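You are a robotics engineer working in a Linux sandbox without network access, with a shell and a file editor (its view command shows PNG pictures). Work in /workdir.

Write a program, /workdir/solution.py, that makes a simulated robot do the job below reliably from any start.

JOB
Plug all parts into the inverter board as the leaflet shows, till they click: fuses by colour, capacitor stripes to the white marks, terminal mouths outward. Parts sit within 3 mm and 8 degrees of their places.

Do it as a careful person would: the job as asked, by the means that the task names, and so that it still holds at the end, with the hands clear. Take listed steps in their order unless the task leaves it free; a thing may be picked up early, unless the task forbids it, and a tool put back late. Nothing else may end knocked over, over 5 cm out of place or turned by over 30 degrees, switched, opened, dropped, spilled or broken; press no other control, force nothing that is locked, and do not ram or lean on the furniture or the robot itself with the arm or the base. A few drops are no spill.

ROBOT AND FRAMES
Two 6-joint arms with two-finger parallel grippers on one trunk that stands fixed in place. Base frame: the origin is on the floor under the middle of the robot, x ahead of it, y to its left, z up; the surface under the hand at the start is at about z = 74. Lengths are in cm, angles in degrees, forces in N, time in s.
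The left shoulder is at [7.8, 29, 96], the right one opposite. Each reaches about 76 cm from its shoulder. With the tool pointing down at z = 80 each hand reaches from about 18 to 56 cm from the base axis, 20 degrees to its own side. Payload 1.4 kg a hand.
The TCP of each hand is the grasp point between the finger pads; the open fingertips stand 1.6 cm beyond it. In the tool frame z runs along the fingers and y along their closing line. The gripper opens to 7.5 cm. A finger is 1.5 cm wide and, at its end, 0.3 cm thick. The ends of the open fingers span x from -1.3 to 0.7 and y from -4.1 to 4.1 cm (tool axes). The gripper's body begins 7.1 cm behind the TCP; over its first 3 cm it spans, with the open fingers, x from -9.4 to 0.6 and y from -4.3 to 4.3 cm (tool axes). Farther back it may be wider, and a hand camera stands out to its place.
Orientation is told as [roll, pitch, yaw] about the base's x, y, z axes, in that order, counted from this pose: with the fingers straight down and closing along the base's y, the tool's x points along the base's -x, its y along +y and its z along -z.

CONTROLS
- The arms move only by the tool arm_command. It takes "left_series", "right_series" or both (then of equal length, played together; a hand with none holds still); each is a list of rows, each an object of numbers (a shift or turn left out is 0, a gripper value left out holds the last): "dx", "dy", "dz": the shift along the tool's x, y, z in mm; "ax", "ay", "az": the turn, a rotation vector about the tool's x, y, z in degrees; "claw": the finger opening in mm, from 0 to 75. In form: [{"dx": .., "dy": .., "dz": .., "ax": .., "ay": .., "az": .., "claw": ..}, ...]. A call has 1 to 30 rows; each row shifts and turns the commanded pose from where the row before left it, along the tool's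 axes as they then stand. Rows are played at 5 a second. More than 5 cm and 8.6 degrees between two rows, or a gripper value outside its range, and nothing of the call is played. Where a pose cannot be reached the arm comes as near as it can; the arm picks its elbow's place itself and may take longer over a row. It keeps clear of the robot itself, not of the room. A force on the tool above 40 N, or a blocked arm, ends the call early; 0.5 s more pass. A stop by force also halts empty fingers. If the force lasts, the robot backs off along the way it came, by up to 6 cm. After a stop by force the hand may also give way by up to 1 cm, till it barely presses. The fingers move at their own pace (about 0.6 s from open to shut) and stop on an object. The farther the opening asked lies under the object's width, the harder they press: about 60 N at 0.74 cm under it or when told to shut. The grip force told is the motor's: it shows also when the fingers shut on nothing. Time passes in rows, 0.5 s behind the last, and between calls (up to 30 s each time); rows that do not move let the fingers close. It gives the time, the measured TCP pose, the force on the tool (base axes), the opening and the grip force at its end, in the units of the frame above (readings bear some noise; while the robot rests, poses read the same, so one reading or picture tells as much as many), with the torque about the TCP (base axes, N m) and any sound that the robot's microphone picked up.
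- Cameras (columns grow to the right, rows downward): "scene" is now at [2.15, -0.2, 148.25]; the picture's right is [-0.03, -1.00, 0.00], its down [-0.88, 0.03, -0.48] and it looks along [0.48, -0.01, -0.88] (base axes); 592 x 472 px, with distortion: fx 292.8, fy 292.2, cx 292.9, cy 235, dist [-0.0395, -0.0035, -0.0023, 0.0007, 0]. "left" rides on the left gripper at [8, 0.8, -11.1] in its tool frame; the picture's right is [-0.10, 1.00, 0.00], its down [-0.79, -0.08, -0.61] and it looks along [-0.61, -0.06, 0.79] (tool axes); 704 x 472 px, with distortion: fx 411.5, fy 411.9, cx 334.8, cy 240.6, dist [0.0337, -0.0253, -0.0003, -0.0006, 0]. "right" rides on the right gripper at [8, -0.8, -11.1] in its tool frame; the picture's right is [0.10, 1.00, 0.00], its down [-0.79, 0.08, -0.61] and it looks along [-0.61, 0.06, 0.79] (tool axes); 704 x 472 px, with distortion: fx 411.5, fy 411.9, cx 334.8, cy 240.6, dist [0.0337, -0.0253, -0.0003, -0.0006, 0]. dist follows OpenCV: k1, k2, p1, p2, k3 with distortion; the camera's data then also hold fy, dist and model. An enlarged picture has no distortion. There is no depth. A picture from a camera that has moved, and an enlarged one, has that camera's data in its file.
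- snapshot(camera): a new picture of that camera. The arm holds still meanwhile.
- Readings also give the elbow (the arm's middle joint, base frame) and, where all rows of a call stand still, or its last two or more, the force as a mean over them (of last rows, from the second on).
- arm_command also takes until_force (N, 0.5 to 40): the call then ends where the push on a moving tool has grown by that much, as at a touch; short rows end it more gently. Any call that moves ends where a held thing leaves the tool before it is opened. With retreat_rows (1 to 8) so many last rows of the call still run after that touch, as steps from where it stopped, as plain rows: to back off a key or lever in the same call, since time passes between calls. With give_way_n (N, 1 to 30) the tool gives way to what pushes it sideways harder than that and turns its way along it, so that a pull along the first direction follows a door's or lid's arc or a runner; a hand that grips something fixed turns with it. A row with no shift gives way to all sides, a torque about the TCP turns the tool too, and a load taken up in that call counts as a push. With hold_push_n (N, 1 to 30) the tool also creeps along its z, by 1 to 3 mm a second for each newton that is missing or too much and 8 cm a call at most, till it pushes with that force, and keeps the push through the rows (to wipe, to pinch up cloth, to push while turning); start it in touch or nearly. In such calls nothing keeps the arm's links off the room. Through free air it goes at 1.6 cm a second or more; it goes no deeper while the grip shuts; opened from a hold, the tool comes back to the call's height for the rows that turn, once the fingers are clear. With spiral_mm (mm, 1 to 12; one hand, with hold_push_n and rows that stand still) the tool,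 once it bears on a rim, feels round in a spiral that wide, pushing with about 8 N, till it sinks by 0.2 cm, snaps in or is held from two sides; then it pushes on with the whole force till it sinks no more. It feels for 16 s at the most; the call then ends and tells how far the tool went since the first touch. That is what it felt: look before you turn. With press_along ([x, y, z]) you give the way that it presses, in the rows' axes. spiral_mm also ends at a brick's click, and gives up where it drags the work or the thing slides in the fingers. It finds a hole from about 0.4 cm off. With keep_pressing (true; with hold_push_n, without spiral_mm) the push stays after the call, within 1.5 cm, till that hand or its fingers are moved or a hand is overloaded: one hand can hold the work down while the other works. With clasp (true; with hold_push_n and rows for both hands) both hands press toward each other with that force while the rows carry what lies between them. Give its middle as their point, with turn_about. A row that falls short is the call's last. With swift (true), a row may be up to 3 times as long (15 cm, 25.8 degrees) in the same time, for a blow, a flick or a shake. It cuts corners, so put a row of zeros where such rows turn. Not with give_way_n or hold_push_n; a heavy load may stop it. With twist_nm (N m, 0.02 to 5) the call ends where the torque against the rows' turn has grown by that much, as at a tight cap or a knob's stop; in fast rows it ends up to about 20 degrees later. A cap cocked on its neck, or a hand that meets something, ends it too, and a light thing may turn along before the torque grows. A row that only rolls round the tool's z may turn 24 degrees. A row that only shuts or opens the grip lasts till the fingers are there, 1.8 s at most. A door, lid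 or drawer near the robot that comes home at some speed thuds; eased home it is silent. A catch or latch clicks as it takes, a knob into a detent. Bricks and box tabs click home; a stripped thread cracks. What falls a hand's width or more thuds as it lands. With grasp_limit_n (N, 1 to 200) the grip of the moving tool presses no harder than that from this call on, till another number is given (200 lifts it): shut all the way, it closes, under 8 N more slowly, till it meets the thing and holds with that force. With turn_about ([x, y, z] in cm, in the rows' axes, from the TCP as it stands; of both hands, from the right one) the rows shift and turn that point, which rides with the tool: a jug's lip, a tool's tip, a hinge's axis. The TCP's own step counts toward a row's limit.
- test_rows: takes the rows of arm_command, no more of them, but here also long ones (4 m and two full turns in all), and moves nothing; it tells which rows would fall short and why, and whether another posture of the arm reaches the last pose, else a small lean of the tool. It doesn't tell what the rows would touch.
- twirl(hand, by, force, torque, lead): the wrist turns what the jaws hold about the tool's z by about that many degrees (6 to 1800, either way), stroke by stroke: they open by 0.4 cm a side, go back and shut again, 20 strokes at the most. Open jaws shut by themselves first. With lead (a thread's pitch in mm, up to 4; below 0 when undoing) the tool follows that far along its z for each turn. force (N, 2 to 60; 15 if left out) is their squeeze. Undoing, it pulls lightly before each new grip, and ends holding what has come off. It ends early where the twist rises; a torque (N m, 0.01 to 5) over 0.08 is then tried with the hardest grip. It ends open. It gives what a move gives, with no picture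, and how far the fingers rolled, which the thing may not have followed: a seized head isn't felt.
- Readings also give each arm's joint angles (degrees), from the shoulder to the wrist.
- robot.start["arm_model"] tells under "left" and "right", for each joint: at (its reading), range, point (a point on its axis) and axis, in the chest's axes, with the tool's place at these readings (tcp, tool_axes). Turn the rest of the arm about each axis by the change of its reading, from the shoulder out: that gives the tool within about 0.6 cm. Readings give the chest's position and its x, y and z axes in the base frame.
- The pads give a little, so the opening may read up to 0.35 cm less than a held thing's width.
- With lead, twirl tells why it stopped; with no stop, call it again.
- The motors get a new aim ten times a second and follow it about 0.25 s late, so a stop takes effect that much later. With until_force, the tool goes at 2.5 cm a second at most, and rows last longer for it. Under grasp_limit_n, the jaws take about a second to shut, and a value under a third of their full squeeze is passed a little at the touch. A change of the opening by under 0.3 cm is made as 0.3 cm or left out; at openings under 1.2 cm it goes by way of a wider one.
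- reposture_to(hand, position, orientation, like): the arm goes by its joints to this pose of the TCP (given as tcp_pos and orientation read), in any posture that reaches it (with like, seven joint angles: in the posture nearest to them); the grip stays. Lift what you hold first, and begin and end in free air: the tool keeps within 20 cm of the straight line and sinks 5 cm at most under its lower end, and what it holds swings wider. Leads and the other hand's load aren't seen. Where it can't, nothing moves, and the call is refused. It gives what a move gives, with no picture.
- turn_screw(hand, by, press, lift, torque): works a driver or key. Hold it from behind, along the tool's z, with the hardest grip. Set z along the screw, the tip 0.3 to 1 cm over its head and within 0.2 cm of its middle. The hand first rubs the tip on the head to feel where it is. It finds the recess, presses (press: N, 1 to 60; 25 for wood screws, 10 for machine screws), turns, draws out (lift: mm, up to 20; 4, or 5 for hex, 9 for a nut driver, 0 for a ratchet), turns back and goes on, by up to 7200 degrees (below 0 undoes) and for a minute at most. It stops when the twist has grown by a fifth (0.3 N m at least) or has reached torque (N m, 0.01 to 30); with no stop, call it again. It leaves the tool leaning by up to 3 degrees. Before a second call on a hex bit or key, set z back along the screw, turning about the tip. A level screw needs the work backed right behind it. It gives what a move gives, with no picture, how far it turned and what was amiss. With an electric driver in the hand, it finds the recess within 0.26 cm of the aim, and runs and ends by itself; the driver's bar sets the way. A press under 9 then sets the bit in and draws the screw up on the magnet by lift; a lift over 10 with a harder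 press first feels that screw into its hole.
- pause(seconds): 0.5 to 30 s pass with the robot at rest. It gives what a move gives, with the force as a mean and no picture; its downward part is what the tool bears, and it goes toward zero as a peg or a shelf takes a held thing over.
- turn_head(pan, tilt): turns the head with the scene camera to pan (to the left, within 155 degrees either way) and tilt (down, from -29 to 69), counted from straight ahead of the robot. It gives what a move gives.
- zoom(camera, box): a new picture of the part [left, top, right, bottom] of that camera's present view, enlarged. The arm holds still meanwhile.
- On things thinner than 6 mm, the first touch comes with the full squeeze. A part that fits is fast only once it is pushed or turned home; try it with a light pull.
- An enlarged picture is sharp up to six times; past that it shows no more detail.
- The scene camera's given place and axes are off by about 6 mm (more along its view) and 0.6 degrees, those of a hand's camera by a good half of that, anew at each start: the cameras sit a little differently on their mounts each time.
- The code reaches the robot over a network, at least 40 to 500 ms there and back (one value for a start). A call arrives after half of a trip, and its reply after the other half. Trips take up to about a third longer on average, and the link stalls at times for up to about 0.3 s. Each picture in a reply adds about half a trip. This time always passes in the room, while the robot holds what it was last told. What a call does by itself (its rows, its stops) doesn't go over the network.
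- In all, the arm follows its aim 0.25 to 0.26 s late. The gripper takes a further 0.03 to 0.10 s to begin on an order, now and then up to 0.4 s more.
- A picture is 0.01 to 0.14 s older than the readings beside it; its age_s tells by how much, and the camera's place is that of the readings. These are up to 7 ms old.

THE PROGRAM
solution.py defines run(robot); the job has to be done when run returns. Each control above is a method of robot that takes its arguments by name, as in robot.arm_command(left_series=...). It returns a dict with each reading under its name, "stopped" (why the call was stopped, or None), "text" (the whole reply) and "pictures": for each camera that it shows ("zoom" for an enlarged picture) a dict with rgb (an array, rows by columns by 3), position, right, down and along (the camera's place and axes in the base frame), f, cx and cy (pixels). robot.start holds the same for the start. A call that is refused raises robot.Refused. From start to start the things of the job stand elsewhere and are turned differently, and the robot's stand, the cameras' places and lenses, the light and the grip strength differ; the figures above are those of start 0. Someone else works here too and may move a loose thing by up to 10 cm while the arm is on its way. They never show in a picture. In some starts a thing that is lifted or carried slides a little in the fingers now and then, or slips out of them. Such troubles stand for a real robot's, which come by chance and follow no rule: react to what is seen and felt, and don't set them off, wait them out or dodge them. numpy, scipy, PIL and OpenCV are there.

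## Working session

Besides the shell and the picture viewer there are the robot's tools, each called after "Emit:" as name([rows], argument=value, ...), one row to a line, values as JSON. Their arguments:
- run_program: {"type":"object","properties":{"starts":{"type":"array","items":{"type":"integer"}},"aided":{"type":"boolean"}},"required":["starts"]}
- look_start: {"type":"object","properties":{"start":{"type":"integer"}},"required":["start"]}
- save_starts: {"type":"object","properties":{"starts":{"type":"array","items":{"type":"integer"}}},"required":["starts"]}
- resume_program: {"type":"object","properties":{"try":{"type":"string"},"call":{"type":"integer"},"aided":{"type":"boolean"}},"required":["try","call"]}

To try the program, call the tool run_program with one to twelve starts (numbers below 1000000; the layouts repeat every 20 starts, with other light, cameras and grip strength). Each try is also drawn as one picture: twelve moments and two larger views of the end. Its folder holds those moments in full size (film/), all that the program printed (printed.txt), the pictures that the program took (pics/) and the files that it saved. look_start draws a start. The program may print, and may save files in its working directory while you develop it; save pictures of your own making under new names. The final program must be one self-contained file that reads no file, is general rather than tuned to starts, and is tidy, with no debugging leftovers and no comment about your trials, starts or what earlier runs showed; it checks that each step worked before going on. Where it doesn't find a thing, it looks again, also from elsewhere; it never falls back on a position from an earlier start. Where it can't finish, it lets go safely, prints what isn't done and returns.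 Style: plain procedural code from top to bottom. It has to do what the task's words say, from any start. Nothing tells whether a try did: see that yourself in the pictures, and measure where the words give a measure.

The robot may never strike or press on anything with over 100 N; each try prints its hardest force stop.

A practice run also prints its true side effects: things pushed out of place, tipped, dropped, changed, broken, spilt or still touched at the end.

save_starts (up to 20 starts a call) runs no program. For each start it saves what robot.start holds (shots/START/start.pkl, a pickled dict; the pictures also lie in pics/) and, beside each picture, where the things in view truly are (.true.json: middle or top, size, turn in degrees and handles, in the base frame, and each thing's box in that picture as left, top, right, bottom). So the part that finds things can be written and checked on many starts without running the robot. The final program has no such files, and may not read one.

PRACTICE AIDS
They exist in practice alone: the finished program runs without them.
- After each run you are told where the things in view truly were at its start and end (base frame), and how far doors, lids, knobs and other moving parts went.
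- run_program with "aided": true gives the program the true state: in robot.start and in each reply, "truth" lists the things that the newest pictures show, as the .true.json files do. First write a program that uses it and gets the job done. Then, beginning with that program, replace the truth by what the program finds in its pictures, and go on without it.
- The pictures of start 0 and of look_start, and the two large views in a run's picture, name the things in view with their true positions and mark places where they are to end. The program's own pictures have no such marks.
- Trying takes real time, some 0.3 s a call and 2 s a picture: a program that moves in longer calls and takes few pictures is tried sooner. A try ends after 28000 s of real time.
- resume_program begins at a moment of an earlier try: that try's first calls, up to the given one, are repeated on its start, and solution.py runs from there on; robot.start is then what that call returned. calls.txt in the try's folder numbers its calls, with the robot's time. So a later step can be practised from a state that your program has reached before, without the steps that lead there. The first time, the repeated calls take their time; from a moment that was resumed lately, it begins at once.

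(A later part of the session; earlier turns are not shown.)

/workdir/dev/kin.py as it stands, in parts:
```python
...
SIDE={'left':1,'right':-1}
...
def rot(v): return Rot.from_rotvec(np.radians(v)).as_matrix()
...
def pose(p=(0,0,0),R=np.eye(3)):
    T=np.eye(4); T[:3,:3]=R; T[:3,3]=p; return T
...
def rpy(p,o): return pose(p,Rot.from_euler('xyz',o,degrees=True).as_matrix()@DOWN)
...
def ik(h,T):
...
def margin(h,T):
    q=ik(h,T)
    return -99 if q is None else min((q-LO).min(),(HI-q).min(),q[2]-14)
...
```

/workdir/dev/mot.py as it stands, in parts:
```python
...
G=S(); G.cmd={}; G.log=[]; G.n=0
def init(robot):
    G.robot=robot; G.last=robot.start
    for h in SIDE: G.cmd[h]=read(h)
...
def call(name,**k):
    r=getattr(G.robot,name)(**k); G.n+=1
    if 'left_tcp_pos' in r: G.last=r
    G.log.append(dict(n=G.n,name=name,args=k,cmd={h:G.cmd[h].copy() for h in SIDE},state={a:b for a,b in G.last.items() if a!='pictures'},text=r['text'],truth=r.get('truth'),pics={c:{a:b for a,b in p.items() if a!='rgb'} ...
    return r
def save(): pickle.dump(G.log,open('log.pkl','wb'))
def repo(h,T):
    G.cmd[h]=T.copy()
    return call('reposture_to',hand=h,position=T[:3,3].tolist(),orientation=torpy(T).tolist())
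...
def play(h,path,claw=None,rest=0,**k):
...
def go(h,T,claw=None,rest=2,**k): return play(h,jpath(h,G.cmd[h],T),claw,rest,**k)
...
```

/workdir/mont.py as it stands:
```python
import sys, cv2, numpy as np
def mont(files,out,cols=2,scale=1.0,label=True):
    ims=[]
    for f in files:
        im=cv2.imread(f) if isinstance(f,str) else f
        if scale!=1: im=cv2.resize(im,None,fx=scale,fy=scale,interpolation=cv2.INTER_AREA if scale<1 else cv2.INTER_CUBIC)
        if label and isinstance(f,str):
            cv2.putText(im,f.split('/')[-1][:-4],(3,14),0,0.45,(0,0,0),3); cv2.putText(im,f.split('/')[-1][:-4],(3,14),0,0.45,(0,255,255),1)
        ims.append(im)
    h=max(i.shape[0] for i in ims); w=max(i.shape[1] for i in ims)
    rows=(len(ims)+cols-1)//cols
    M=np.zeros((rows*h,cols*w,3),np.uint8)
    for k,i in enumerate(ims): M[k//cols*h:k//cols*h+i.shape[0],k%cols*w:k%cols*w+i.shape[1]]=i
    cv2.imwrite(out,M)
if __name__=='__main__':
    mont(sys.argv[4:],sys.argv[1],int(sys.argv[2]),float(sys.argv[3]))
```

View /workdir/tmp/m.png

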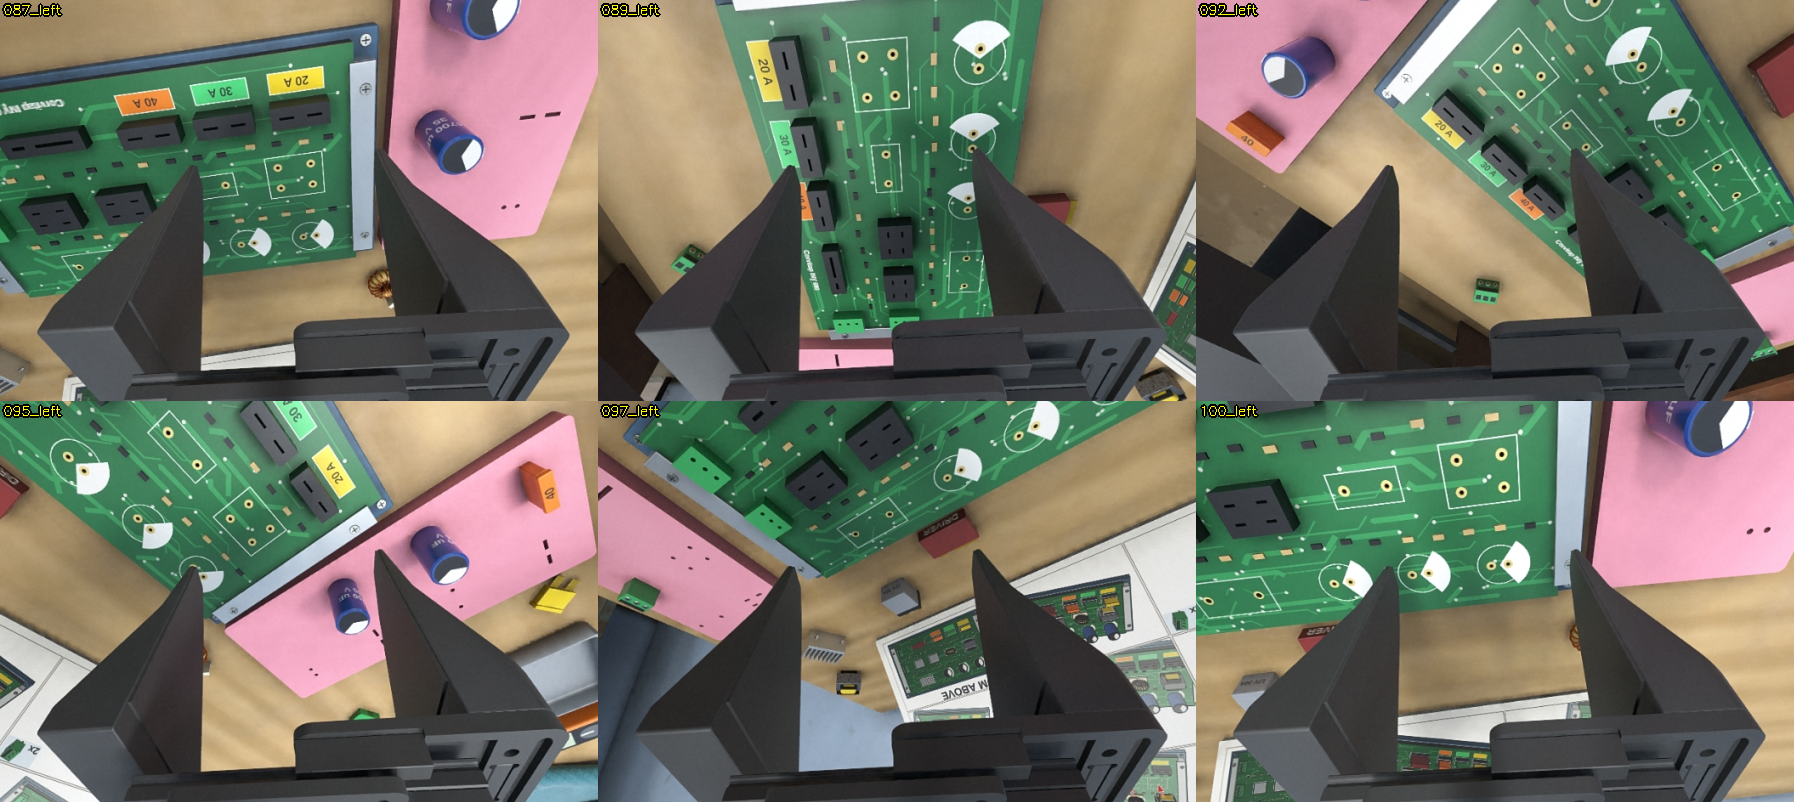

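```bash
cd /workdir; cat >> dev/mot.py <<'EOF'
import builtins
def say(*a):
    with open('out.txt','a') as f: builtins.print(*a,file=f)
def project(p,X):
    X=np.atleast_2d(X)-p['position']; z=X@p['along']; x=X@p['right']/z; y=X@p['down']/z
    if 'dist' in p:
        k1,k2,p1,p2,k3=p['dist']; r=x*x+y*y; s=1+r*(k1+r*(k2+r*k3))
        x,y=x*s+2*p1*x*y+p2*(r+2*x*x),y*s+p1*(r+2*y*y)+2*p2*x*y
    return np.c_[p['f']*x+p['cx'],p.get('fy',p['f'])*y+p['cy']]
def zoom(cam,p,X,k):
    u,v=project(p,X)[0]; H,W=p['rgb'].shape[:2]; w,hh=W/k,H/k
    l=min(max(u-w/2,0),W-w); t=min(max(v-hh/2,0),H-hh)
    return call('zoom',camera=cam,box=[int(l),int(t),int(l+w),int(t+hh)])['pictures']['zoom']
EOF
cat > solution.py <<'EOF'
import sys,time; sys.path.insert(0,'/workdir/dev')
from mot import *
def run(robot):
    init(robot); t=time.time()
    repo('left',rpy([18,52,100],[0,0,60])); repo('right',rpy([18,-52,100],[0,0,-60]))
    call('turn_head',pan=0,tilt=58)
    r=call('snapshot',camera='scene'); p=r['pictures']['scene']; truth=r['truth']
    for x in (32,62):
        for y in (27,-22): zoom('scene',p,[x,y,74],2.8)
    H=[q['centre'] for q in truth if q['name']=='parts holder']
    c=np.mean(H,0) if len(H)==2 else np.array([42,-3,75])
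    zoom('scene',p,c+[1,0,0],4.2)
    for q in truth:
        if q['size'][1]<4: zoom('scene',p,q['centre'],6)
    say(time.time()-t)
    save()
EOF
```

```text
(no output)
```

Emit:
run_program(starts=[0,3,4,6,7,8,9,11,13,14], aided=true)

```text
start 0: the program ran to its end; ended at 12 s after 23 calls; force stops 0; side effects: none; picture: runs/005_start0/film.png
truly, at the start (base frame, cm): smoothing capacitor middle [55.0, 34.1, 75.2], turned -141.0 degrees; smoothing capacitor middle [33.4, 14.5, 77.0], turned -91.0 degrees; smoothing capacitor middle [40.6, 14.3, 77.0], turned -91.0 degrees; heat sink middle [60.8, -27.9, 75.2], turned 28.0 degrees; drive transformer middle [71.3, -32.7, 75.5], turned -133.0 degrees; ring choke middle [56.0, 12.3, 74.8], turned -39.0 degrees; changeover relay middle [58.8, -15.0, 75.0], turned -89.0 degrees; changeover relay middle [34.6, -32.2, 76.6], turned -94.0 degrees; blade fuse middle [26.3, 27.7, 74.4], turned 128.0 degrees; blade fuse middle [49.1, 32.9, 74.4], turned -65.0 degrees; blade fuse middle [26.2, 14.6, 75.9], turned -91.0 degrees; driver module middle [54.3, -7.4, 74.6], turned -89.0 degrees; terminal plug middle [41.8, -32.6, 75.9], turned -94.0 degrees; terminal plug middle [24.6, -10.0, 74.8], turned -144.0 degrees; parts holder middle [37.1, 17.8, 74.7], turned -91.0 degrees; parts holder middle [38.4, -29.0, 74.7], turned -94.0 degrees
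truly, at the end (base frame, cm): smoothing capacitor middle [55.0, 34.1, 75.2], turned -141.0 degrees; smoothing capacitor middle [33.4, 14.5, 77.0], turned -91.0 degrees; smoothing capacitor middle [40.6, 14.3, 77.0], turned -91.0 degrees; heat sink middle [60.8, -27.9, 75.2], turned 28.0 degrees; drive transformer middle [71.3, -32.7, 75.5], turned -133.0 degrees; ring choke middle [56.0, 12.3, 74.8], turned -39.0 degrees; changeover relay middle [58.8, -15.0, 75.0], turned -89.0 degrees; changeover relay middle [34.6, -32.2, 76.6], turned -94.0 degrees; blade fuse middle [26.3, 27.7, 74.4], turned 128.0 degrees; blade fuse middle [49.1, 32.9, 74.4], turned -65.0 degrees; blade fuse middle [26.2, 14.6, 75.9], turned -91.0 degrees; driver module middle [54.3, -7.4, 74.6], turned -89.0 degrees; terminal plug middle [41.8, -32.6, 75.9], turned -94.0 degrees; terminal plug middle [24.6, -10.0, 74.8], turned -144.0 degrees; multimeter middle [28.5, 51.5, 75.1], turned -90.0 degrees; fuse tin middle [39.0, 50.5, 75.0], turned -90.0 degrees

start 3: the program ran to its end; ended at 15 s after 23 calls; force stops 0; side effects: none; picture: runs/005_start3/film.png
truly, at the start (base frame, cm): smoothing capacitor middle [51.3, 28.6, 77.0], turned -90.0 degrees; smoothing capacitor middle [30.9, 15.3, 75.2], turned 156.0 degrees; smoothing capacitor middle [44.1, 21.8, 77.0], turned -90.0 degrees; heat sink middle [55.5, -10.1, 75.2], turned 71.0 degrees; drive transformer middle [73.2, -25.2, 75.5], turned -169.0 degrees; ring choke middle [28.5, 1.6, 74.8], turned 37.0 degrees; changeover relay middle [57.8, -19.4, 75.0], turned -110.0 degrees; changeover relay middle [30.1, -11.3, 75.0], turned -144.0 degrees; blade fuse middle [29.7, 28.6, 75.9], turned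 -90.0 degrees; blade fuse middle [36.6, 35.5, 74.4], turned 57.0 degrees; blade fuse middle [25.6, 14.1, 74.4], turned -137.0 degrees; driver module middle [34.5, -20.7, 76.4], turned -85.0 degrees; terminal plug middle [42.3, -26.9, 75.9], turned -85.0 degrees; terminal plug middle [28.0, -28.2, 75.9], turned -85.0 degrees; parts holder middle [40.5, 25.2, 74.7], turned -90.0 degrees; parts holder middle [38.4, -23.8, 74.7], turned -85.0 degrees
truly, at the end (base frame, cm): smoothing capacitor middle [51.3, 28.6, 77.0], turned -90.0 degrees; smoothing capacitor middle [30.9, 15.3, 75.2], turned 156.0 degrees; smoothing capacitor middle [44.1, 21.8, 77.0], turned -90.0 degrees; heat sink middle [55.5, -10.1, 75.2], turned 71.0 degrees; drive transformer middle [73.2, -25.2, 75.5], turned -169.0 degrees; ring choke middle [28.5, 1.6, 74.8], turned 37.0 degrees; changeover relay middle [57.8, -19.4, 75.0], turned -110.0 degrees; changeover relay middle [30.1, -11.3, 75.0], turned -144.0 degrees; blade fuse middle [29.7, 28.6, 75.9], turned -90.0 degrees; blade fuse middle [36.6, 35.5, 74.4], turned 57.0 degrees; blade fuse middle [25.6, 14.1, 74.4], turned -137.0 degrees; driver module middle [34.5, -20.7, 76.4], turned -85.0 degrees; terminal plug middle [42.3, -26.9, 75.9], turned -85.0 degrees; terminal plug middle [28.0, -28.2, 75.9], turned -85.0 degrees; multimeter middle [28.5, 56.5, 75.1], turned -90.0 degrees; tray middle [34.5, 44.0, 75.1], turned -90.0 degrees

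start 4: the program ran to its end; ended at 13 s after 23 calls; force stops 0; side effects: none; picture: runs/005_start4/film.png
truly, at the start (base frame, cm): smoothing capacitor middle [57.7, 19.8, 75.2], turned 34.0 degrees; smoothing capacitor middle [33.1, 18.4, 77.0], turned -89.0 degrees; smoothing capacitor middle [40.3, 18.5, 77.0], turned -89.0 degrees; heat sink middle [54.3, -19.0, 75.2], turned 22.0 degrees; drive transformer middle [38.2, -26.8, 76.5], turned -94.0 degrees; ring choke middle [51.1, 7.2, 74.8], turned 0.0 degrees; changeover relay middle [57.7, -34.7, 75.0], turned -87.0 degrees; changeover relay middle [30.6, -33.1, 76.6], turned -94.0 degrees; blade fuse middle [25.8, 25.0, 75.9], turned -89.0 degrees; blade fuse middle [40.2, 25.3, 75.9], turned -89.0 degrees; blade fuse middle [23.3, 4.3, 74.4], turned 98.0 degrees; driver module middle [21.3, -2.9, 74.6], turned -13.0 degrees; terminal plug middle [50.2, 1.5, 74.8], turned -94.0 degrees; terminal plug middle [19.9, -16.5, 74.8], turned -76.0 degrees; parts holder middle [34.4, -29.9, 74.7], turned -94.0 degrees; parts holder middle [36.7, 21.9, 74.7], turned -89.0 degrees
truly, at the end (base frame, cm): smoothing capacitor middle [57.7, 19.8, 75.2], turned 34.0 degrees; smoothing capacitor middle [33.1, 18.4, 77.0], turned -89.0 degrees; smoothing capacitor middle [40.3, 18.5, 77.0], turned -89.0 degrees; heat sink middle [54.3, -19.0, 75.2], turned 22.0 degrees; drive transformer middle [38.2, -26.8, 76.5], turned -94.0 degrees; ring choke middle [51.1, 7.2, 74.8], turned 0.0 degrees; changeover relay middle [57.7, -34.7, 75.0], turned -87.0 degrees; changeover relay middle [30.6, -33.1, 76.6], turned -94.0 degrees; blade fuse middle [25.8, 25.0, 75.9], turned -89.0 degrees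; blade fuse middle [40.2, 25.3, 75.9], turned -89.0 degrees; blade fuse middle [23.3, 4.3, 74.4], turned 98.0 degrees; driver module middle [21.3, -2.9, 74.6], turned -13.0 degrees; terminal plug middle [50.2, 1.5, 74.8], turned -94.0 degrees; terminal plug middle [19.9, -16.5, 74.8], turned -76.0 degrees; multimeter middle [23.5, 51.5, 75.1], turned -90.0 degrees; fuse tin middle [34.0, 50.5, 75.0], turned -90.0 degrees

start 6: the program ran to its end; ended at 8 s after 23 calls; force stops 0; side effects: none; picture: runs/005_start6/film.png
truly, at the start (base frame, cm): smoothing capacitor middle [61.6, 9.7, 75.2], turned -177.0 degrees; smoothing capacitor middle [38.7, 10.8, 77.0], turned -89.0 degrees; smoothing capacitor middle [45.9, 10.8, 77.0], turned -89.0 degrees; heat sink middle [62.8, -1.3, 75.2], turned -89.0 degrees; drive transformer middle [33.1, -14.6, 75.5], turned -105.0 degrees; ring choke middle [42.2, 24.6, 74.8], turned 145.0 degrees; changeover relay middle [36.9, -23.7, 75.4], turned -43.0 degrees; blade fuse middle [31.5, 17.5, 75.9], turned -89.0 degrees; blade fuse middle [62.3, 25.6, 74.4], turned 16.0 degrees; blade fuse middle [31.5, 10.7, 75.9], turned -89.0 degrees; driver module middle [37.0, -5.5, 74.9], turned -111.0 degrees; terminal plug middle [49.1, -38.5, 75.9], turned -86.0 degrees; terminal plug middle [29.1, -22.5, 74.8], turned -175.0 degrees; multimeter middle [33.5, 46.5, 75.1], turned -90.0 degrees; tray middle [39.5, 34.0, 75.1], turned -90.0 degrees; fuse tin middle [44.0, 45.5, 75.0], turned -90.0 degrees
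truly, at the end (base frame, cm): smoothing capacitor middle [61.6, 9.7, 75.2], turned -177.0 degrees; smoothing capacitor middle [38.7, 10.8, 77.0], turned -89.0 degrees; smoothing capacitor middle [45.9, 10.8, 77.0], turned -89.0 degrees; heat sink middle [62.8, -1.3, 75.2], turned -89.0 degrees; drive transformer middle [33.1, -14.6, 75.5], turned -105.0 degrees; ring choke middle [42.2, 24.6, 74.8], turned 145.0 degrees; changeover relay middle [36.9, -23.7, 75.4], turned -43.0 degrees; changeover relay middle [69.7, -29.6, 75.0], turned -56.0 degrees; blade fuse middle [31.5, 17.5, 75.9], turned -89.0 degrees; blade fuse middle [62.3, 25.6, 74.4], turned 16.0 degrees; blade fuse middle [31.5, 10.7, 75.9], turned -89.0 degrees; driver module middle [37.0, -5.5, 74.9], turned -111.0 degrees; terminal plug middle [49.1, -38.5, 75.9], turned -86.0 degrees; terminal plug middle [29.1, -22.5, 74.8], turned -175.0 degrees; multimeter middle [33.5, 46.5, 75.1], turned -90.0 degrees; fuse tin middle [44.0, 45.5, 75.0], turned -90.0 degrees

start 7: the program ran to its end; ended at 15 s after 23 calls; force stops 0; side effects: none; picture: runs/005_start7/film.png
truly, at the start (base frame, cm): smoothing capacitor middle [53.9, 29.7, 75.2], turned -98.0 degrees; smoothing capacitor middle [32.0, 6.5, 75.2], turned 97.0 degrees; smoothing capacitor middle [50.8, 15.6, 77.0], turned -90.0 degrees; heat sink middle [76.1, -26.1, 75.2], turned 137.0 degrees; drive transformer middle [35.6, -4.7, 75.5], turned 130.0 degrees; ring choke middle [54.9, 36.8, 74.8], turned 54.0 degrees; changeover relay middle [62.5, 4.1, 75.0], turned -37.0 degrees; changeover relay middle [39.3, -30.6, 76.6], turned -100.0 degrees; blade fuse middle [28.1, 24.4, 74.4], turned -166.0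 degrees; blade fuse middle [30.0, 16.9, 74.4], turned -9.0 degrees; blade fuse middle [36.4, 15.6, 75.9], turned -90.0 degrees; driver module middle [57.6, -14.3, 74.9], turned 81.0 degrees; terminal plug middle [46.4, -31.9, 75.9], turned -100.0 degrees; terminal plug middle [32.2, -29.3, 75.9], turned -100.0 degrees; parts holder middle [47.2, 19.0, 74.7], turned -90.0 degrees; parts holder middle [43.5, -27.9, 74.7], turned -100.0 degrees
truly, at the end (base frame, cm): smoothing capacitor middle [53.9, 29.7, 75.2], turned -98.0 degrees; smoothing capacitor middle [32.0, 6.5, 75.2], turned 97.0 degrees; smoothing capacitor middle [50.8, 15.6, 77.0], turned -90.0 degrees; heat sink middle [76.1, -26.1, 75.2], turned 137.0 degrees; drive transformer middle [35.6, -4.7, 75.5], turned 130.0 degrees; ring choke middle [54.9, 36.8, 74.8], turned 54.0 degrees; changeover relay middle [62.5, 4.1, 75.0], turned -37.0 degrees; changeover relay middle [39.3, -30.6, 76.6], turned -100.0 degrees; blade fuse middle [28.1, 24.4, 74.4], turned -166.0 degrees; blade fuse middle [30.0, 16.9, 74.4], turned -9.0 degrees; blade fuse middle [36.4, 15.6, 75.9], turned -90.0 degrees; driver module middle [57.6, -14.3, 74.9], turned 81.0 degrees; terminal plug middle [46.4, -31.9, 75.9], turned -100.0 degrees; terminal plug middle [32.2, -29.3, 75.9], turned -100.0 degrees; multimeter middle [33.5, 51.5, 75.1], turned -90.0 degrees; tray middle [39.5, 39.0, 75.1], turned -90.0 degrees

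start 8: the program ran to its end; ended at 13 s after 23 calls; force stops 0; side effects: none; picture: runs/005_start8/film.png
truly, at the start (base frame, cm): smoothing capacitor middle [54.9, 26.6, 75.2], turned -38.0 degrees; smoothing capacitor middle [31.9, 16.8, 77.0], turned -90.0 degrees; smoothing capacitor middle [41.7, 12.6, 75.2], turned 88.0 degrees; heat sink middle [60.0, -32.5, 75.2], turned -149.0 degrees; drive transformer middle [54.9, -15.6, 75.5], turned -103.0 degrees; ring choke middle [20.6, 0.3, 74.8], turned 11.0 degrees; changeover relay middle [54.4, -21.7, 75.0], turned 112.0 degrees; changeover relay middle [52.5, -4.3, 75.0], turned 161.0 degrees; blade fuse middle [26.9, 30.1, 74.4], turned 83.0 degrees; blade fuse middle [39.1, 23.6, 75.9], turned -90.0 degrees; blade fuse middle [24.7, 16.8, 75.9], turned -90.0 degrees; driver module middle [22.4, -15.6, 74.6], turned 6.0 degrees; terminal plug middle [36.9, -33.4, 75.9], turned -99.0 degrees; terminal plug middle [22.6, -31.2, 75.9], turned -99.0 degrees; parts holder middle [33.8, -29.5, 74.7], turned -99.0 degrees; parts holder middle [35.5, 20.2, 74.7], turned -90.0 degrees
truly, at the end (base frame, cm): smoothing capacitor middle [54.9, 26.6, 75.2], turned -38.0 degrees; smoothing capacitor middle [31.9, 16.8, 77.0], turned -90.0 degrees; smoothing capacitor middle [41.7, 12.6, 75.2], turned 88.0 degrees; heat sink middle [60.0, -32.5, 75.2], turned -149.0 degrees; drive transformer middle [54.9, -15.6, 75.5], turned -103.0 degrees; ring choke middle [20.6, 0.3, 74.8], turned 11.0 degrees; changeover relay middle [54.4, -21.7, 75.0], turned 112.0 degrees; changeover relay middle [52.5, -4.3, 75.0], turned 161.0 degrees; blade fuse middle [26.9, 30.1, 74.4], turned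 83.0 degrees; blade fuse middle [39.1, 23.6, 75.9], turned -90.0 degrees; blade fuse middle [24.7, 16.8, 75.9], turned -90.0 degrees; driver module middle [22.4, -15.6, 74.6], turned 6.0 degrees; terminal plug middle [36.9, -33.4, 75.9], turned -99.0 degrees; terminal plug middle [22.6, -31.2, 75.9], turned -99.0 degrees; multimeter middle [23.5, 51.5, 75.1], turned -90.0 degrees; fuse tin middle [34.0, 50.5, 75.0], turned -90.0 degrees

start 9: the program ran to its end; ended at 18 s after 23 calls; force stops 0; side effects: none; picture: runs/005_start9/film.png
truly, at the start (base frame, cm): smoothing capacitor middle [51.3, 18.6, 77.0], turned -90.0 degrees; smoothing capacitor middle [36.9, 11.8, 77.0], turned -90.0 degrees; smoothing capacitor middle [39.4, 7.2, 75.2], turned -96.0 degrees; heat sink middle [58.2, -5.1, 75.2], turned 43.0 degrees; ring choke middle [63.3, 16.1, 74.8], turned -113.0 degrees; changeover relay middle [57.8, -14.5, 75.0], turned -44.0 degrees; changeover relay middle [25.2, -20.6, 75.0], turned 72.0 degrees; blade fuse middle [29.7, 18.6, 75.9], turned -90.0 degrees; blade fuse middle [51.3, 24.8, 74.4], turned 24.0 degrees; blade fuse middle [24.0, 4.3, 74.4], turned -167.0 degrees; driver module middle [32.2, -4.5, 74.9], turned -105.0 degrees; terminal plug middle [47.4, -39.4, 75.9], turned -88.0 degrees; terminal plug middle [33.0, -39.9, 75.9], turned -88.0 degrees; multimeter middle [28.5, 46.5, 75.1], turned -90.0 degrees; fuse tin middle [39.0, 45.5, 75.0], turned -90.0 degrees; tray middle [34.5, 34.0, 75.1], turned -90.0 degrees
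truly, at the end (base frame, cm): smoothing capacitor middle [51.3, 18.6, 77.0], turned -90.0 degrees; smoothing capacitor middle [36.9, 11.8, 77.0], turned -90.0 degrees; smoothing capacitor middle [39.4, 7.2, 75.2], turned -96.0 degrees; heat sink middle [58.2, -5.1, 75.2], turned 43.0 degrees; drive transformer middle [60.3, -25.5, 75.5], turned -103.0 degrees; ring choke middle [63.3, 16.1, 74.8], turned -113.0 degrees; changeover relay middle [57.8, -14.5, 75.0], turned -44.0 degrees; changeover relay middle [25.2, -20.6, 75.0], turned 72.0 degrees; blade fuse middle [29.7, 18.6, 75.9], turned -90.0 degrees; blade fuse middle [51.3, 24.8, 74.4], turned 24.0 degrees; blade fuse middle [24.0, 4.3, 74.4], turned -167.0 degrees; driver module middle [32.2, -4.5, 74.9], turned -105.0 degrees; terminal plug middle [47.4, -39.4, 75.9], turned -88.0 degrees; terminal plug middle [33.0, -39.9, 75.9], turned -88.0 degrees; multimeter middle [28.5, 46.5, 75.1], turned -90.0 degrees; fuse tin middle [39.0, 45.5, 75.0], turned -90.0 degrees

start 11: the program ran to its end; ended at 15 s after 23 calls; force stops 0; side effects: none; picture: runs/005_start11/film.png
truly, at the start (base frame, cm): smoothing capacitor middle [51.8, 27.3, 75.2], turned -21.0 degrees; smoothing capacitor middle [36.9, 11.8, 77.0], turned -90.0 degrees; smoothing capacitor middle [44.1, 11.8, 77.0], turned -90.0 degrees; heat sink middle [49.2, -39.1, 76.7], turned -99.0 degrees; drive transformer middle [68.2, -25.3, 75.5], turned -100.0 degrees; ring choke middle [31.5, -6.5, 74.8], turned -178.0 degrees; changeover relay middle [56.0, -19.5, 75.0], turned -110.0 degrees; changeover relay middle [56.9, -5.3, 75.0], turned 6.0 degrees; blade fuse middle [29.7, 18.6, 75.9], turned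 -90.0 degrees; blade fuse middle [44.1, 18.6, 75.9], turned -90.0 degrees; blade fuse middle [29.8, 5.5, 74.4], turned 4.0 degrees; driver module middle [25.5, -16.3, 74.6], turned -172.0 degrees; terminal plug middle [42.1, -37.9, 75.9], turned -99.0 degrees; terminal plug middle [26.4, -9.2, 74.8], turned 9.0 degrees; parts holder middle [39.1, -34.0, 74.7], turned -99.0 degrees; parts holder middle [40.5, 15.2, 74.7], turned -90.0 degrees
truly, at the end (base frame, cm): smoothing capacitor middle [51.8, 27.3, 75.2], turned -21.0 degrees; smoothing capacitor middle [36.9, 11.8, 77.0], turned -90.0 degrees; smoothing capacitor middle [44.1, 11.8, 77.0], turned -90.0 degrees; heat sink middle [49.2, -39.1, 76.7], turned -99.0 degrees; drive transformer middle [68.2, -25.3, 75.5], turned -100.0 degrees; ring choke middle [31.5, -6.5, 74.8], turned -178.0 degrees; changeover relay middle [56.0, -19.5, 75.0], turned -110.0 degrees; changeover relay middle [56.9, -5.3, 75.0], turned 6.0 degrees; blade fuse middle [29.7, 18.6, 75.9], turned -90.0 degrees; blade fuse middle [44.1, 18.6, 75.9], turned -90.0 degrees; blade fuse middle [29.8, 5.5, 74.4], turned 4.0 degrees; driver module middle [25.5, -16.3, 74.6], turned -172.0 degrees; terminal plug middle [42.1, -37.9, 75.9], turned -99.0 degrees; terminal plug middle [26.4, -9.2, 74.8], turned 9.0 degrees; multimeter middle [28.5, 46.5, 75.1], turned -90.0 degrees; fuse tin middle [39.0, 45.5, 75.0], turned -90.0 degrees

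start 13: the program ran to its end; ended at 7 s after 23 calls; force stops 0; side effects: none; picture: runs/005_start13/film.png
truly, at the start (base frame, cm): smoothing capacitor middle [51.8, 38.9, 75.2], turned -61.0 degrees; smoothing capacitor middle [34.4, 21.2, 77.0], turned -88.0 degrees; smoothing capacitor middle [41.6, 21.5, 77.0], turned -88.0 degrees; heat sink middle [67.1, -21.0, 75.2], turned -173.0 degrees; drive transformer middle [53.0, -14.1, 75.5], turned -77.0 degrees; ring choke middle [19.4, 2.6, 74.8], turned 60.0 degrees; changeover relay middle [54.2, -0.4, 75.0], turned -169.0 degrees; changeover relay middle [26.1, 4.0, 75.0], turned -41.0 degrees; blade fuse middle [27.0, 27.8, 75.9], turned -88.0 degrees; blade fuse middle [41.4, 28.3, 75.9], turned -88.0 degrees; blade fuse middle [18.8, 8.4, 74.4], turned 156.0 degrees; driver module middle [54.5, -30.0, 74.6], turned 162.0 degrees; terminal plug middle [44.1, -17.7, 74.8], turned 60.0 degrees; terminal plug middle [28.0, -8.8, 75.2], turned 180.0 degrees; parts holder middle [37.9, 24.8, 74.7], turned -88.0 degrees; parts holder middle [35.9, -25.5, 74.7], turned -90.0 degrees
truly, at the end (base frame, cm): smoothing capacitor middle [51.8, 38.9, 75.2], turned -61.0 degrees; smoothing capacitor middle [34.4, 21.2, 77.0], turned -88.0 degrees; smoothing capacitor middle [41.6, 21.5, 77.0], turned -88.0 degrees; heat sink middle [67.1, -21.0, 75.2], turned -173.0 degrees; drive transformer middle [53.0, -14.1, 75.5], turned -77.0 degrees; ring choke middle [19.4, 2.6, 74.8], turned 60.0 degrees; changeover relay middle [54.2, -0.4, 75.0], turned -169.0 degrees; changeover relay middle [26.1, 4.0, 75.0], turned -41.0 degrees; blade fuse middle [27.0, 27.8, 75.9], turned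 -88.0 degrees; blade fuse middle [41.4, 28.3, 75.9], turned -88.0 degrees; blade fuse middle [18.8, 8.4, 74.4], turned 156.0 degrees; driver module middle [54.5, -30.0, 74.6], turned 162.0 degrees; terminal plug middle [44.1, -17.7, 74.8], turned 60.0 degrees; terminal plug middle [28.0, -8.8, 75.2], turned 180.0 degrees; multimeter middle [23.5, 56.5, 75.1], turned -90.0 degrees; tray middle [29.5, 44.0, 75.1], turned -90.0 degrees

start 14: the program ran to its end; ended at 14 s after 23 calls; force stops 0; side effects: none; picture: runs/005_start14/film.png
truly, at the start (base frame, cm): smoothing capacitor middle [63.7, 31.8, 75.2], turned -9.0 degrees; smoothing capacitor middle [46.7, 13.6, 75.2], turned 88.0 degrees; smoothing capacitor middle [45.9, 18.3, 77.0], turned -88.0 degrees; heat sink middle [62.4, -11.3, 75.2], turned 18.0 degrees; drive transformer middle [49.1, -25.8, 76.5], turned -90.0 degrees; ring choke middle [30.2, -1.6, 74.8], turned 128.0 degrees; changeover relay middle [31.4, -12.9, 75.0], turned 67.0 degrees; changeover relay middle [43.7, -39.1, 75.0], turned 6.0 degrees; blade fuse middle [31.3, 24.5, 75.9], turned -88.0 degrees; blade fuse middle [45.7, 25.1, 75.9], turned -88.0 degrees; blade fuse middle [30.7, 11.2, 74.4], turned -28.0 degrees; driver module middle [61.7, -2.2, 74.6], turned -102.0 degrees; terminal plug middle [49.1, -32.6, 75.9], turned -90.0 degrees; terminal plug middle [32.3, -18.8, 74.8], turned -89.0 degrees; multimeter middle [33.5, 51.5, 75.1], turned -90.0 degrees; tray middle [39.5, 39.0, 75.1], turned -90.0 degrees
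truly, at the end (base frame, cm): smoothing capacitor middle [63.7, 31.8, 75.2], turned -9.0 degrees; smoothing capacitor middle [46.7, 13.6, 75.2], turned 88.0 degrees; smoothing capacitor middle [45.9, 18.3, 77.0], turned -88.0 degrees; heat sink middle [62.4, -11.3, 75.2], turned 18.0 degrees; drive transformer middle [49.1, -25.8, 76.5], turned -90.0 degrees; ring choke middle [30.2, -1.6, 74.8], turned 128.0 degrees; changeover relay middle [31.4, -12.9, 75.0], turned 67.0 degrees; changeover relay middle [43.7, -39.1, 75.0], turned 6.0 degrees; blade fuse middle [31.3, 24.5, 75.9], turned -88.0 degrees; blade fuse middle [45.7, 25.1, 75.9], turned -88.0 degrees; blade fuse middle [30.7, 11.2, 74.4], turned -28.0 degrees; driver module middle [61.7, -2.2, 74.6], turned -102.0 degrees; terminal plug middle [49.1, -32.6, 75.9], turned -90.0 degrees; terminal plug middle [32.3, -18.8, 74.8], turned -89.0 degrees; multimeter middle [33.5, 51.5, 75.1], turned -90.0 degrees; tray middle [39.5, 39.0, 75.1], turned -90.0 degrees
```

```bash
cd /workdir; cat runs/005*/out.txt
```

```text
28.418251991271973
38.72898578643799
23.691004753112793
34.68645977973938
37.514222621917725
30.907038688659668
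25.509363174438477
33.55015254020691
34.13684558868408
31.161461114883423
```

```bash
cd /workdir; cat > dev/data.py <<'EOF'
import pickle, glob, json, numpy as np, cv2, os
def loadpic(f):
    p=json.load(open(f[:-4]+'.json'))
    p={k:(np.array(v,float) if isinstance(v,list) else v) for k,v in p.items()}
    p['rgb']=cv2.imread(f)[:,:,::-1].copy(); p['file']=f
    return p
def loadrun(d):
    log=pickle.load(open(d+'/log.pkl','rb'))
    fs=sorted([f for f in glob.glob(d+'/pics/*.png') if not os.path.basename(f).startswith('000_')],key=lambda f:int(os.path.basename(f).split('_')[0]))
    out=[];k=0
    for e in log:
        for c in e['pics']:
            p=dict(e['pics'][c]); p['file']=fs[k]; p['e']=e; p['cam']=e['args'].get('camera'); k+=1; out.append(p)
    return log,out
def rgb(p):
    if 'rgb' not in p: p['rgb']=cv2.imread(p['file'])[:,:,::-1].copy()
    return p['rgb']
EOF
cat > tmp/v.py <<'EOF'
import sys; sys.path.insert(0,'dev'); sys.path.insert(0,'.')
from data import *; from mot import project; from mont import mont
by={}
for d in sorted(glob.glob('runs/005_*')):
    log,P=loadrun(d); tr=[q for q in P[0]['e']['truth'] if q['size'][1]<4]
    for p,q in zip(P[6:],tr):
        u,v=project(p,q['centre'])[0].astype(int); im=cv2.copyMakeBorder(rgb(p)[:,:,::-1],80,80,80,80,0)
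        c=cv2.resize(im[v+10:v+150,u+10:u+150],None,fx=1.3,fy=1.3,interpolation=cv2.INTER_CUBIC)
        cv2.putText(c,'%s y%d t%d'%(d[14:],q['yaw'],q['tilt']),(2,12),0,0.4,(0,255,255),1)
        by.setdefault(q['name'],[]).append(c)
ims=[]
for k,v in by.items():
    v=v[:10]; ims+=v+[v[0]*0]*(10-len(v))
mont(ims,'tmp/m.png',10)
EOF
python3 tmp/v.py
```

```text
(no output)
```

View /workdir/tmp/m.png

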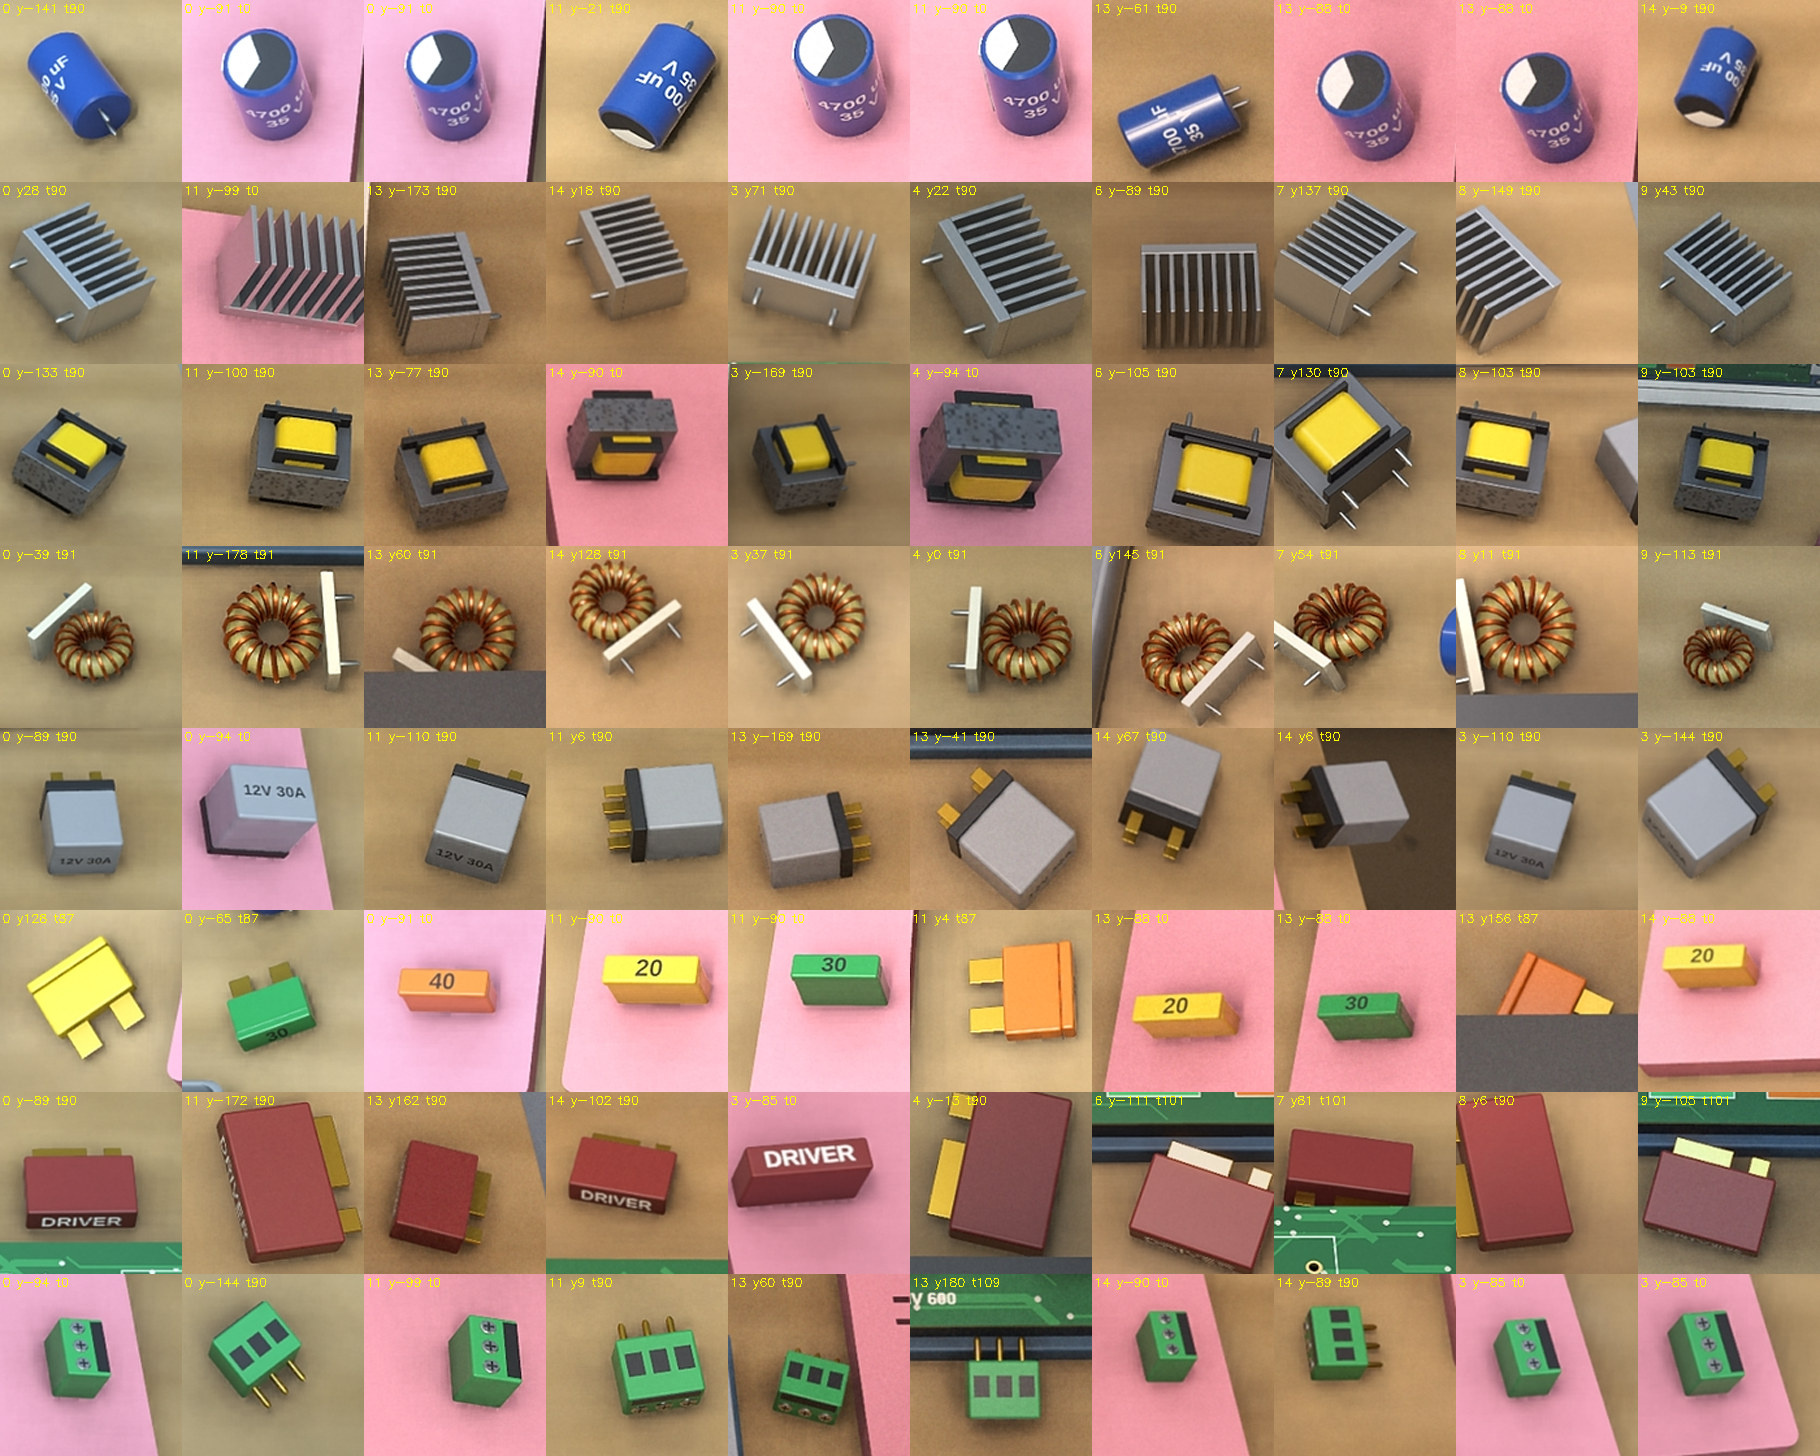

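```bash
cd /workdir
cat > tmp/v.py <<'EOF'
import sys; sys.path.insert(0,'dev'); sys.path.insert(0,'.')
from data import *; from mot import project; from mont import mont
log,P=loadrun('runs/005_start4'); p=P[5]
s=50
xs=np.arange(50,28,-1/s); ys=np.arange(14,-22,-1/s)
X,Y=np.meshgrid(xs,ys,indexing='ij')
uv=project(p,np.c_[X.ravel(),Y.ravel(),np.full(X.size,76.0)]).reshape(*X.shape,2).astype(np.float32)
im=cv2.remap(rgb(p)[:,:,::-1].copy(),uv[...,0],uv[...,1],cv2.INTER_CUBIC)
cv2.imwrite('tmp/m.png',im)
EOF
python3 tmp/v.py
```

```text
(no output)
```

View /workdir/tmp/m.png

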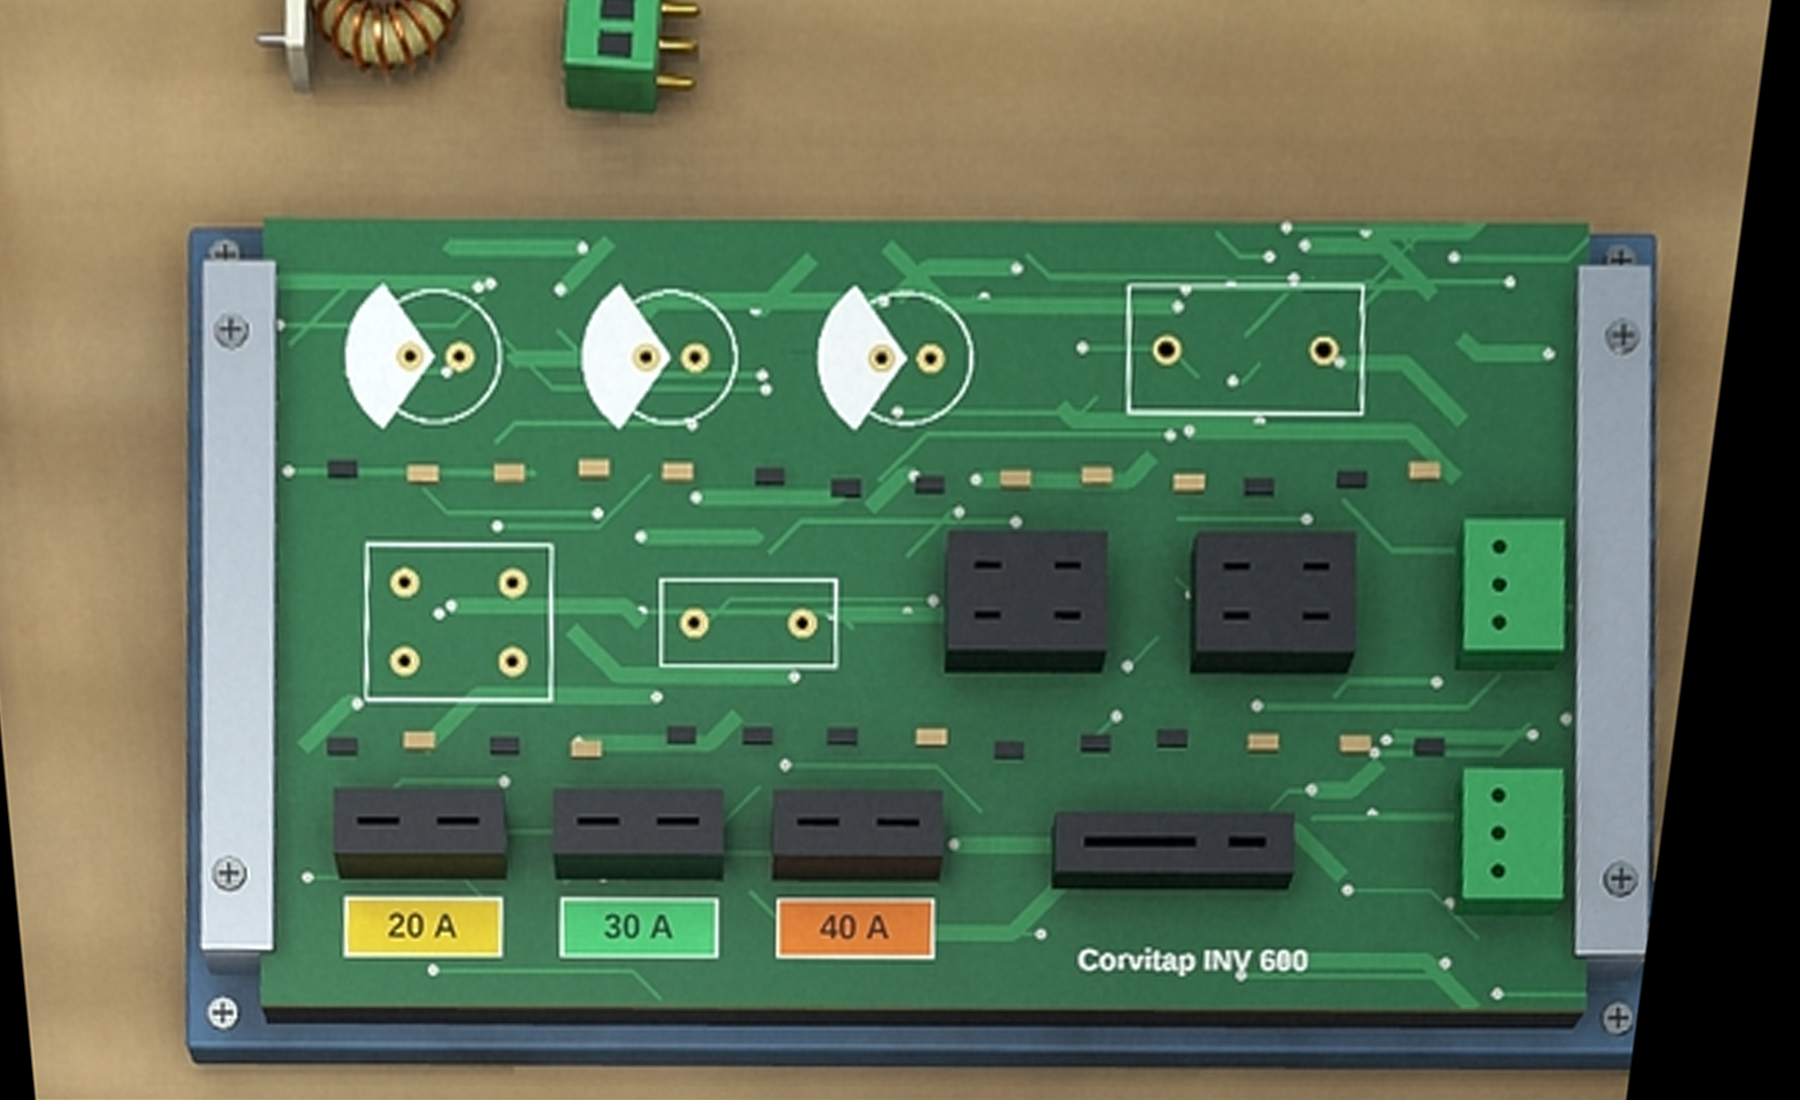

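```bash
cd /workdir; cat > solution.py <<'EOF'
import sys,time; sys.path.insert(0,'/workdir/dev')
from mot import *
def run(robot):
    init(robot); t=time.time()
    park={'left':rpy([18,52,100],[0,0,60]),'right':rpy([18,-52,100],[0,0,-60])}
    for h in SIDE: repo(h,park[h])
    call('turn_head',pan=0,tilt=58)
    r=call('snapshot',camera='scene'); p=r['pictures']['scene']; truth=r['truth']
    for h in SIDE:
        done=set()
        for q in truth:
            c=np.array(q['centre'])
            if q['size'][1]>4 or (c[1]>0)!=(h=='left') or c[0]>62: continue
            key=(q['name'],q['tilt']>40)
            if key in done: continue
            done.add(key)
            for yaw in (-110,-20,70):
                for back in (0,3,6):
                    T=rpy([c[0],c[1],83],[0,0,yaw*SIDE[h]]); T[:3,3]+=T[:3,0]*(3+back)
                    if margin(h,T)>2 and (T@[-9.4,0,0,1])[0]<63 and T[0,3]>20 and (T@[9,0,0,1])[0]<62: break
                else: continue
                go(h,T,rest=3); pp=call('snapshot',camera=h)['pictures'][h]; zoom(h,pp,c,2.6); G.log[-1]['part']=q
        go(h,park[h])
    h='left'
    for T in (rpy([35,0,100],[0,0,0]),pose([38,0,100],np.array([[-1,0,0],[0,0,-1],[0,-1,0.]])@rot([0,0,0])),pose([38,0,100],np.array([[-1,0,0],[0,0,-1],[0,-1,0.]])@rot([0,0,-90]))):
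        say(margin(h,T),ik(h,T))
        if margin(h,T)<0: continue
        go(h,T,rest=4,claw=30); p=call('snapshot',camera='scene')['pictures']['scene']
        zoom('scene',p,(T@[0,0,-10,1])[:3],2); zoom('scene',p,(T@[-2,0,-3,1])[:3],5)
    for c in (0,10,20,40,75):
        play(h,[],c,4); call('snapshot',camera=h); say(G.last['left_finger_gap'])
    save()
EOF
```

```text
(no output)
```

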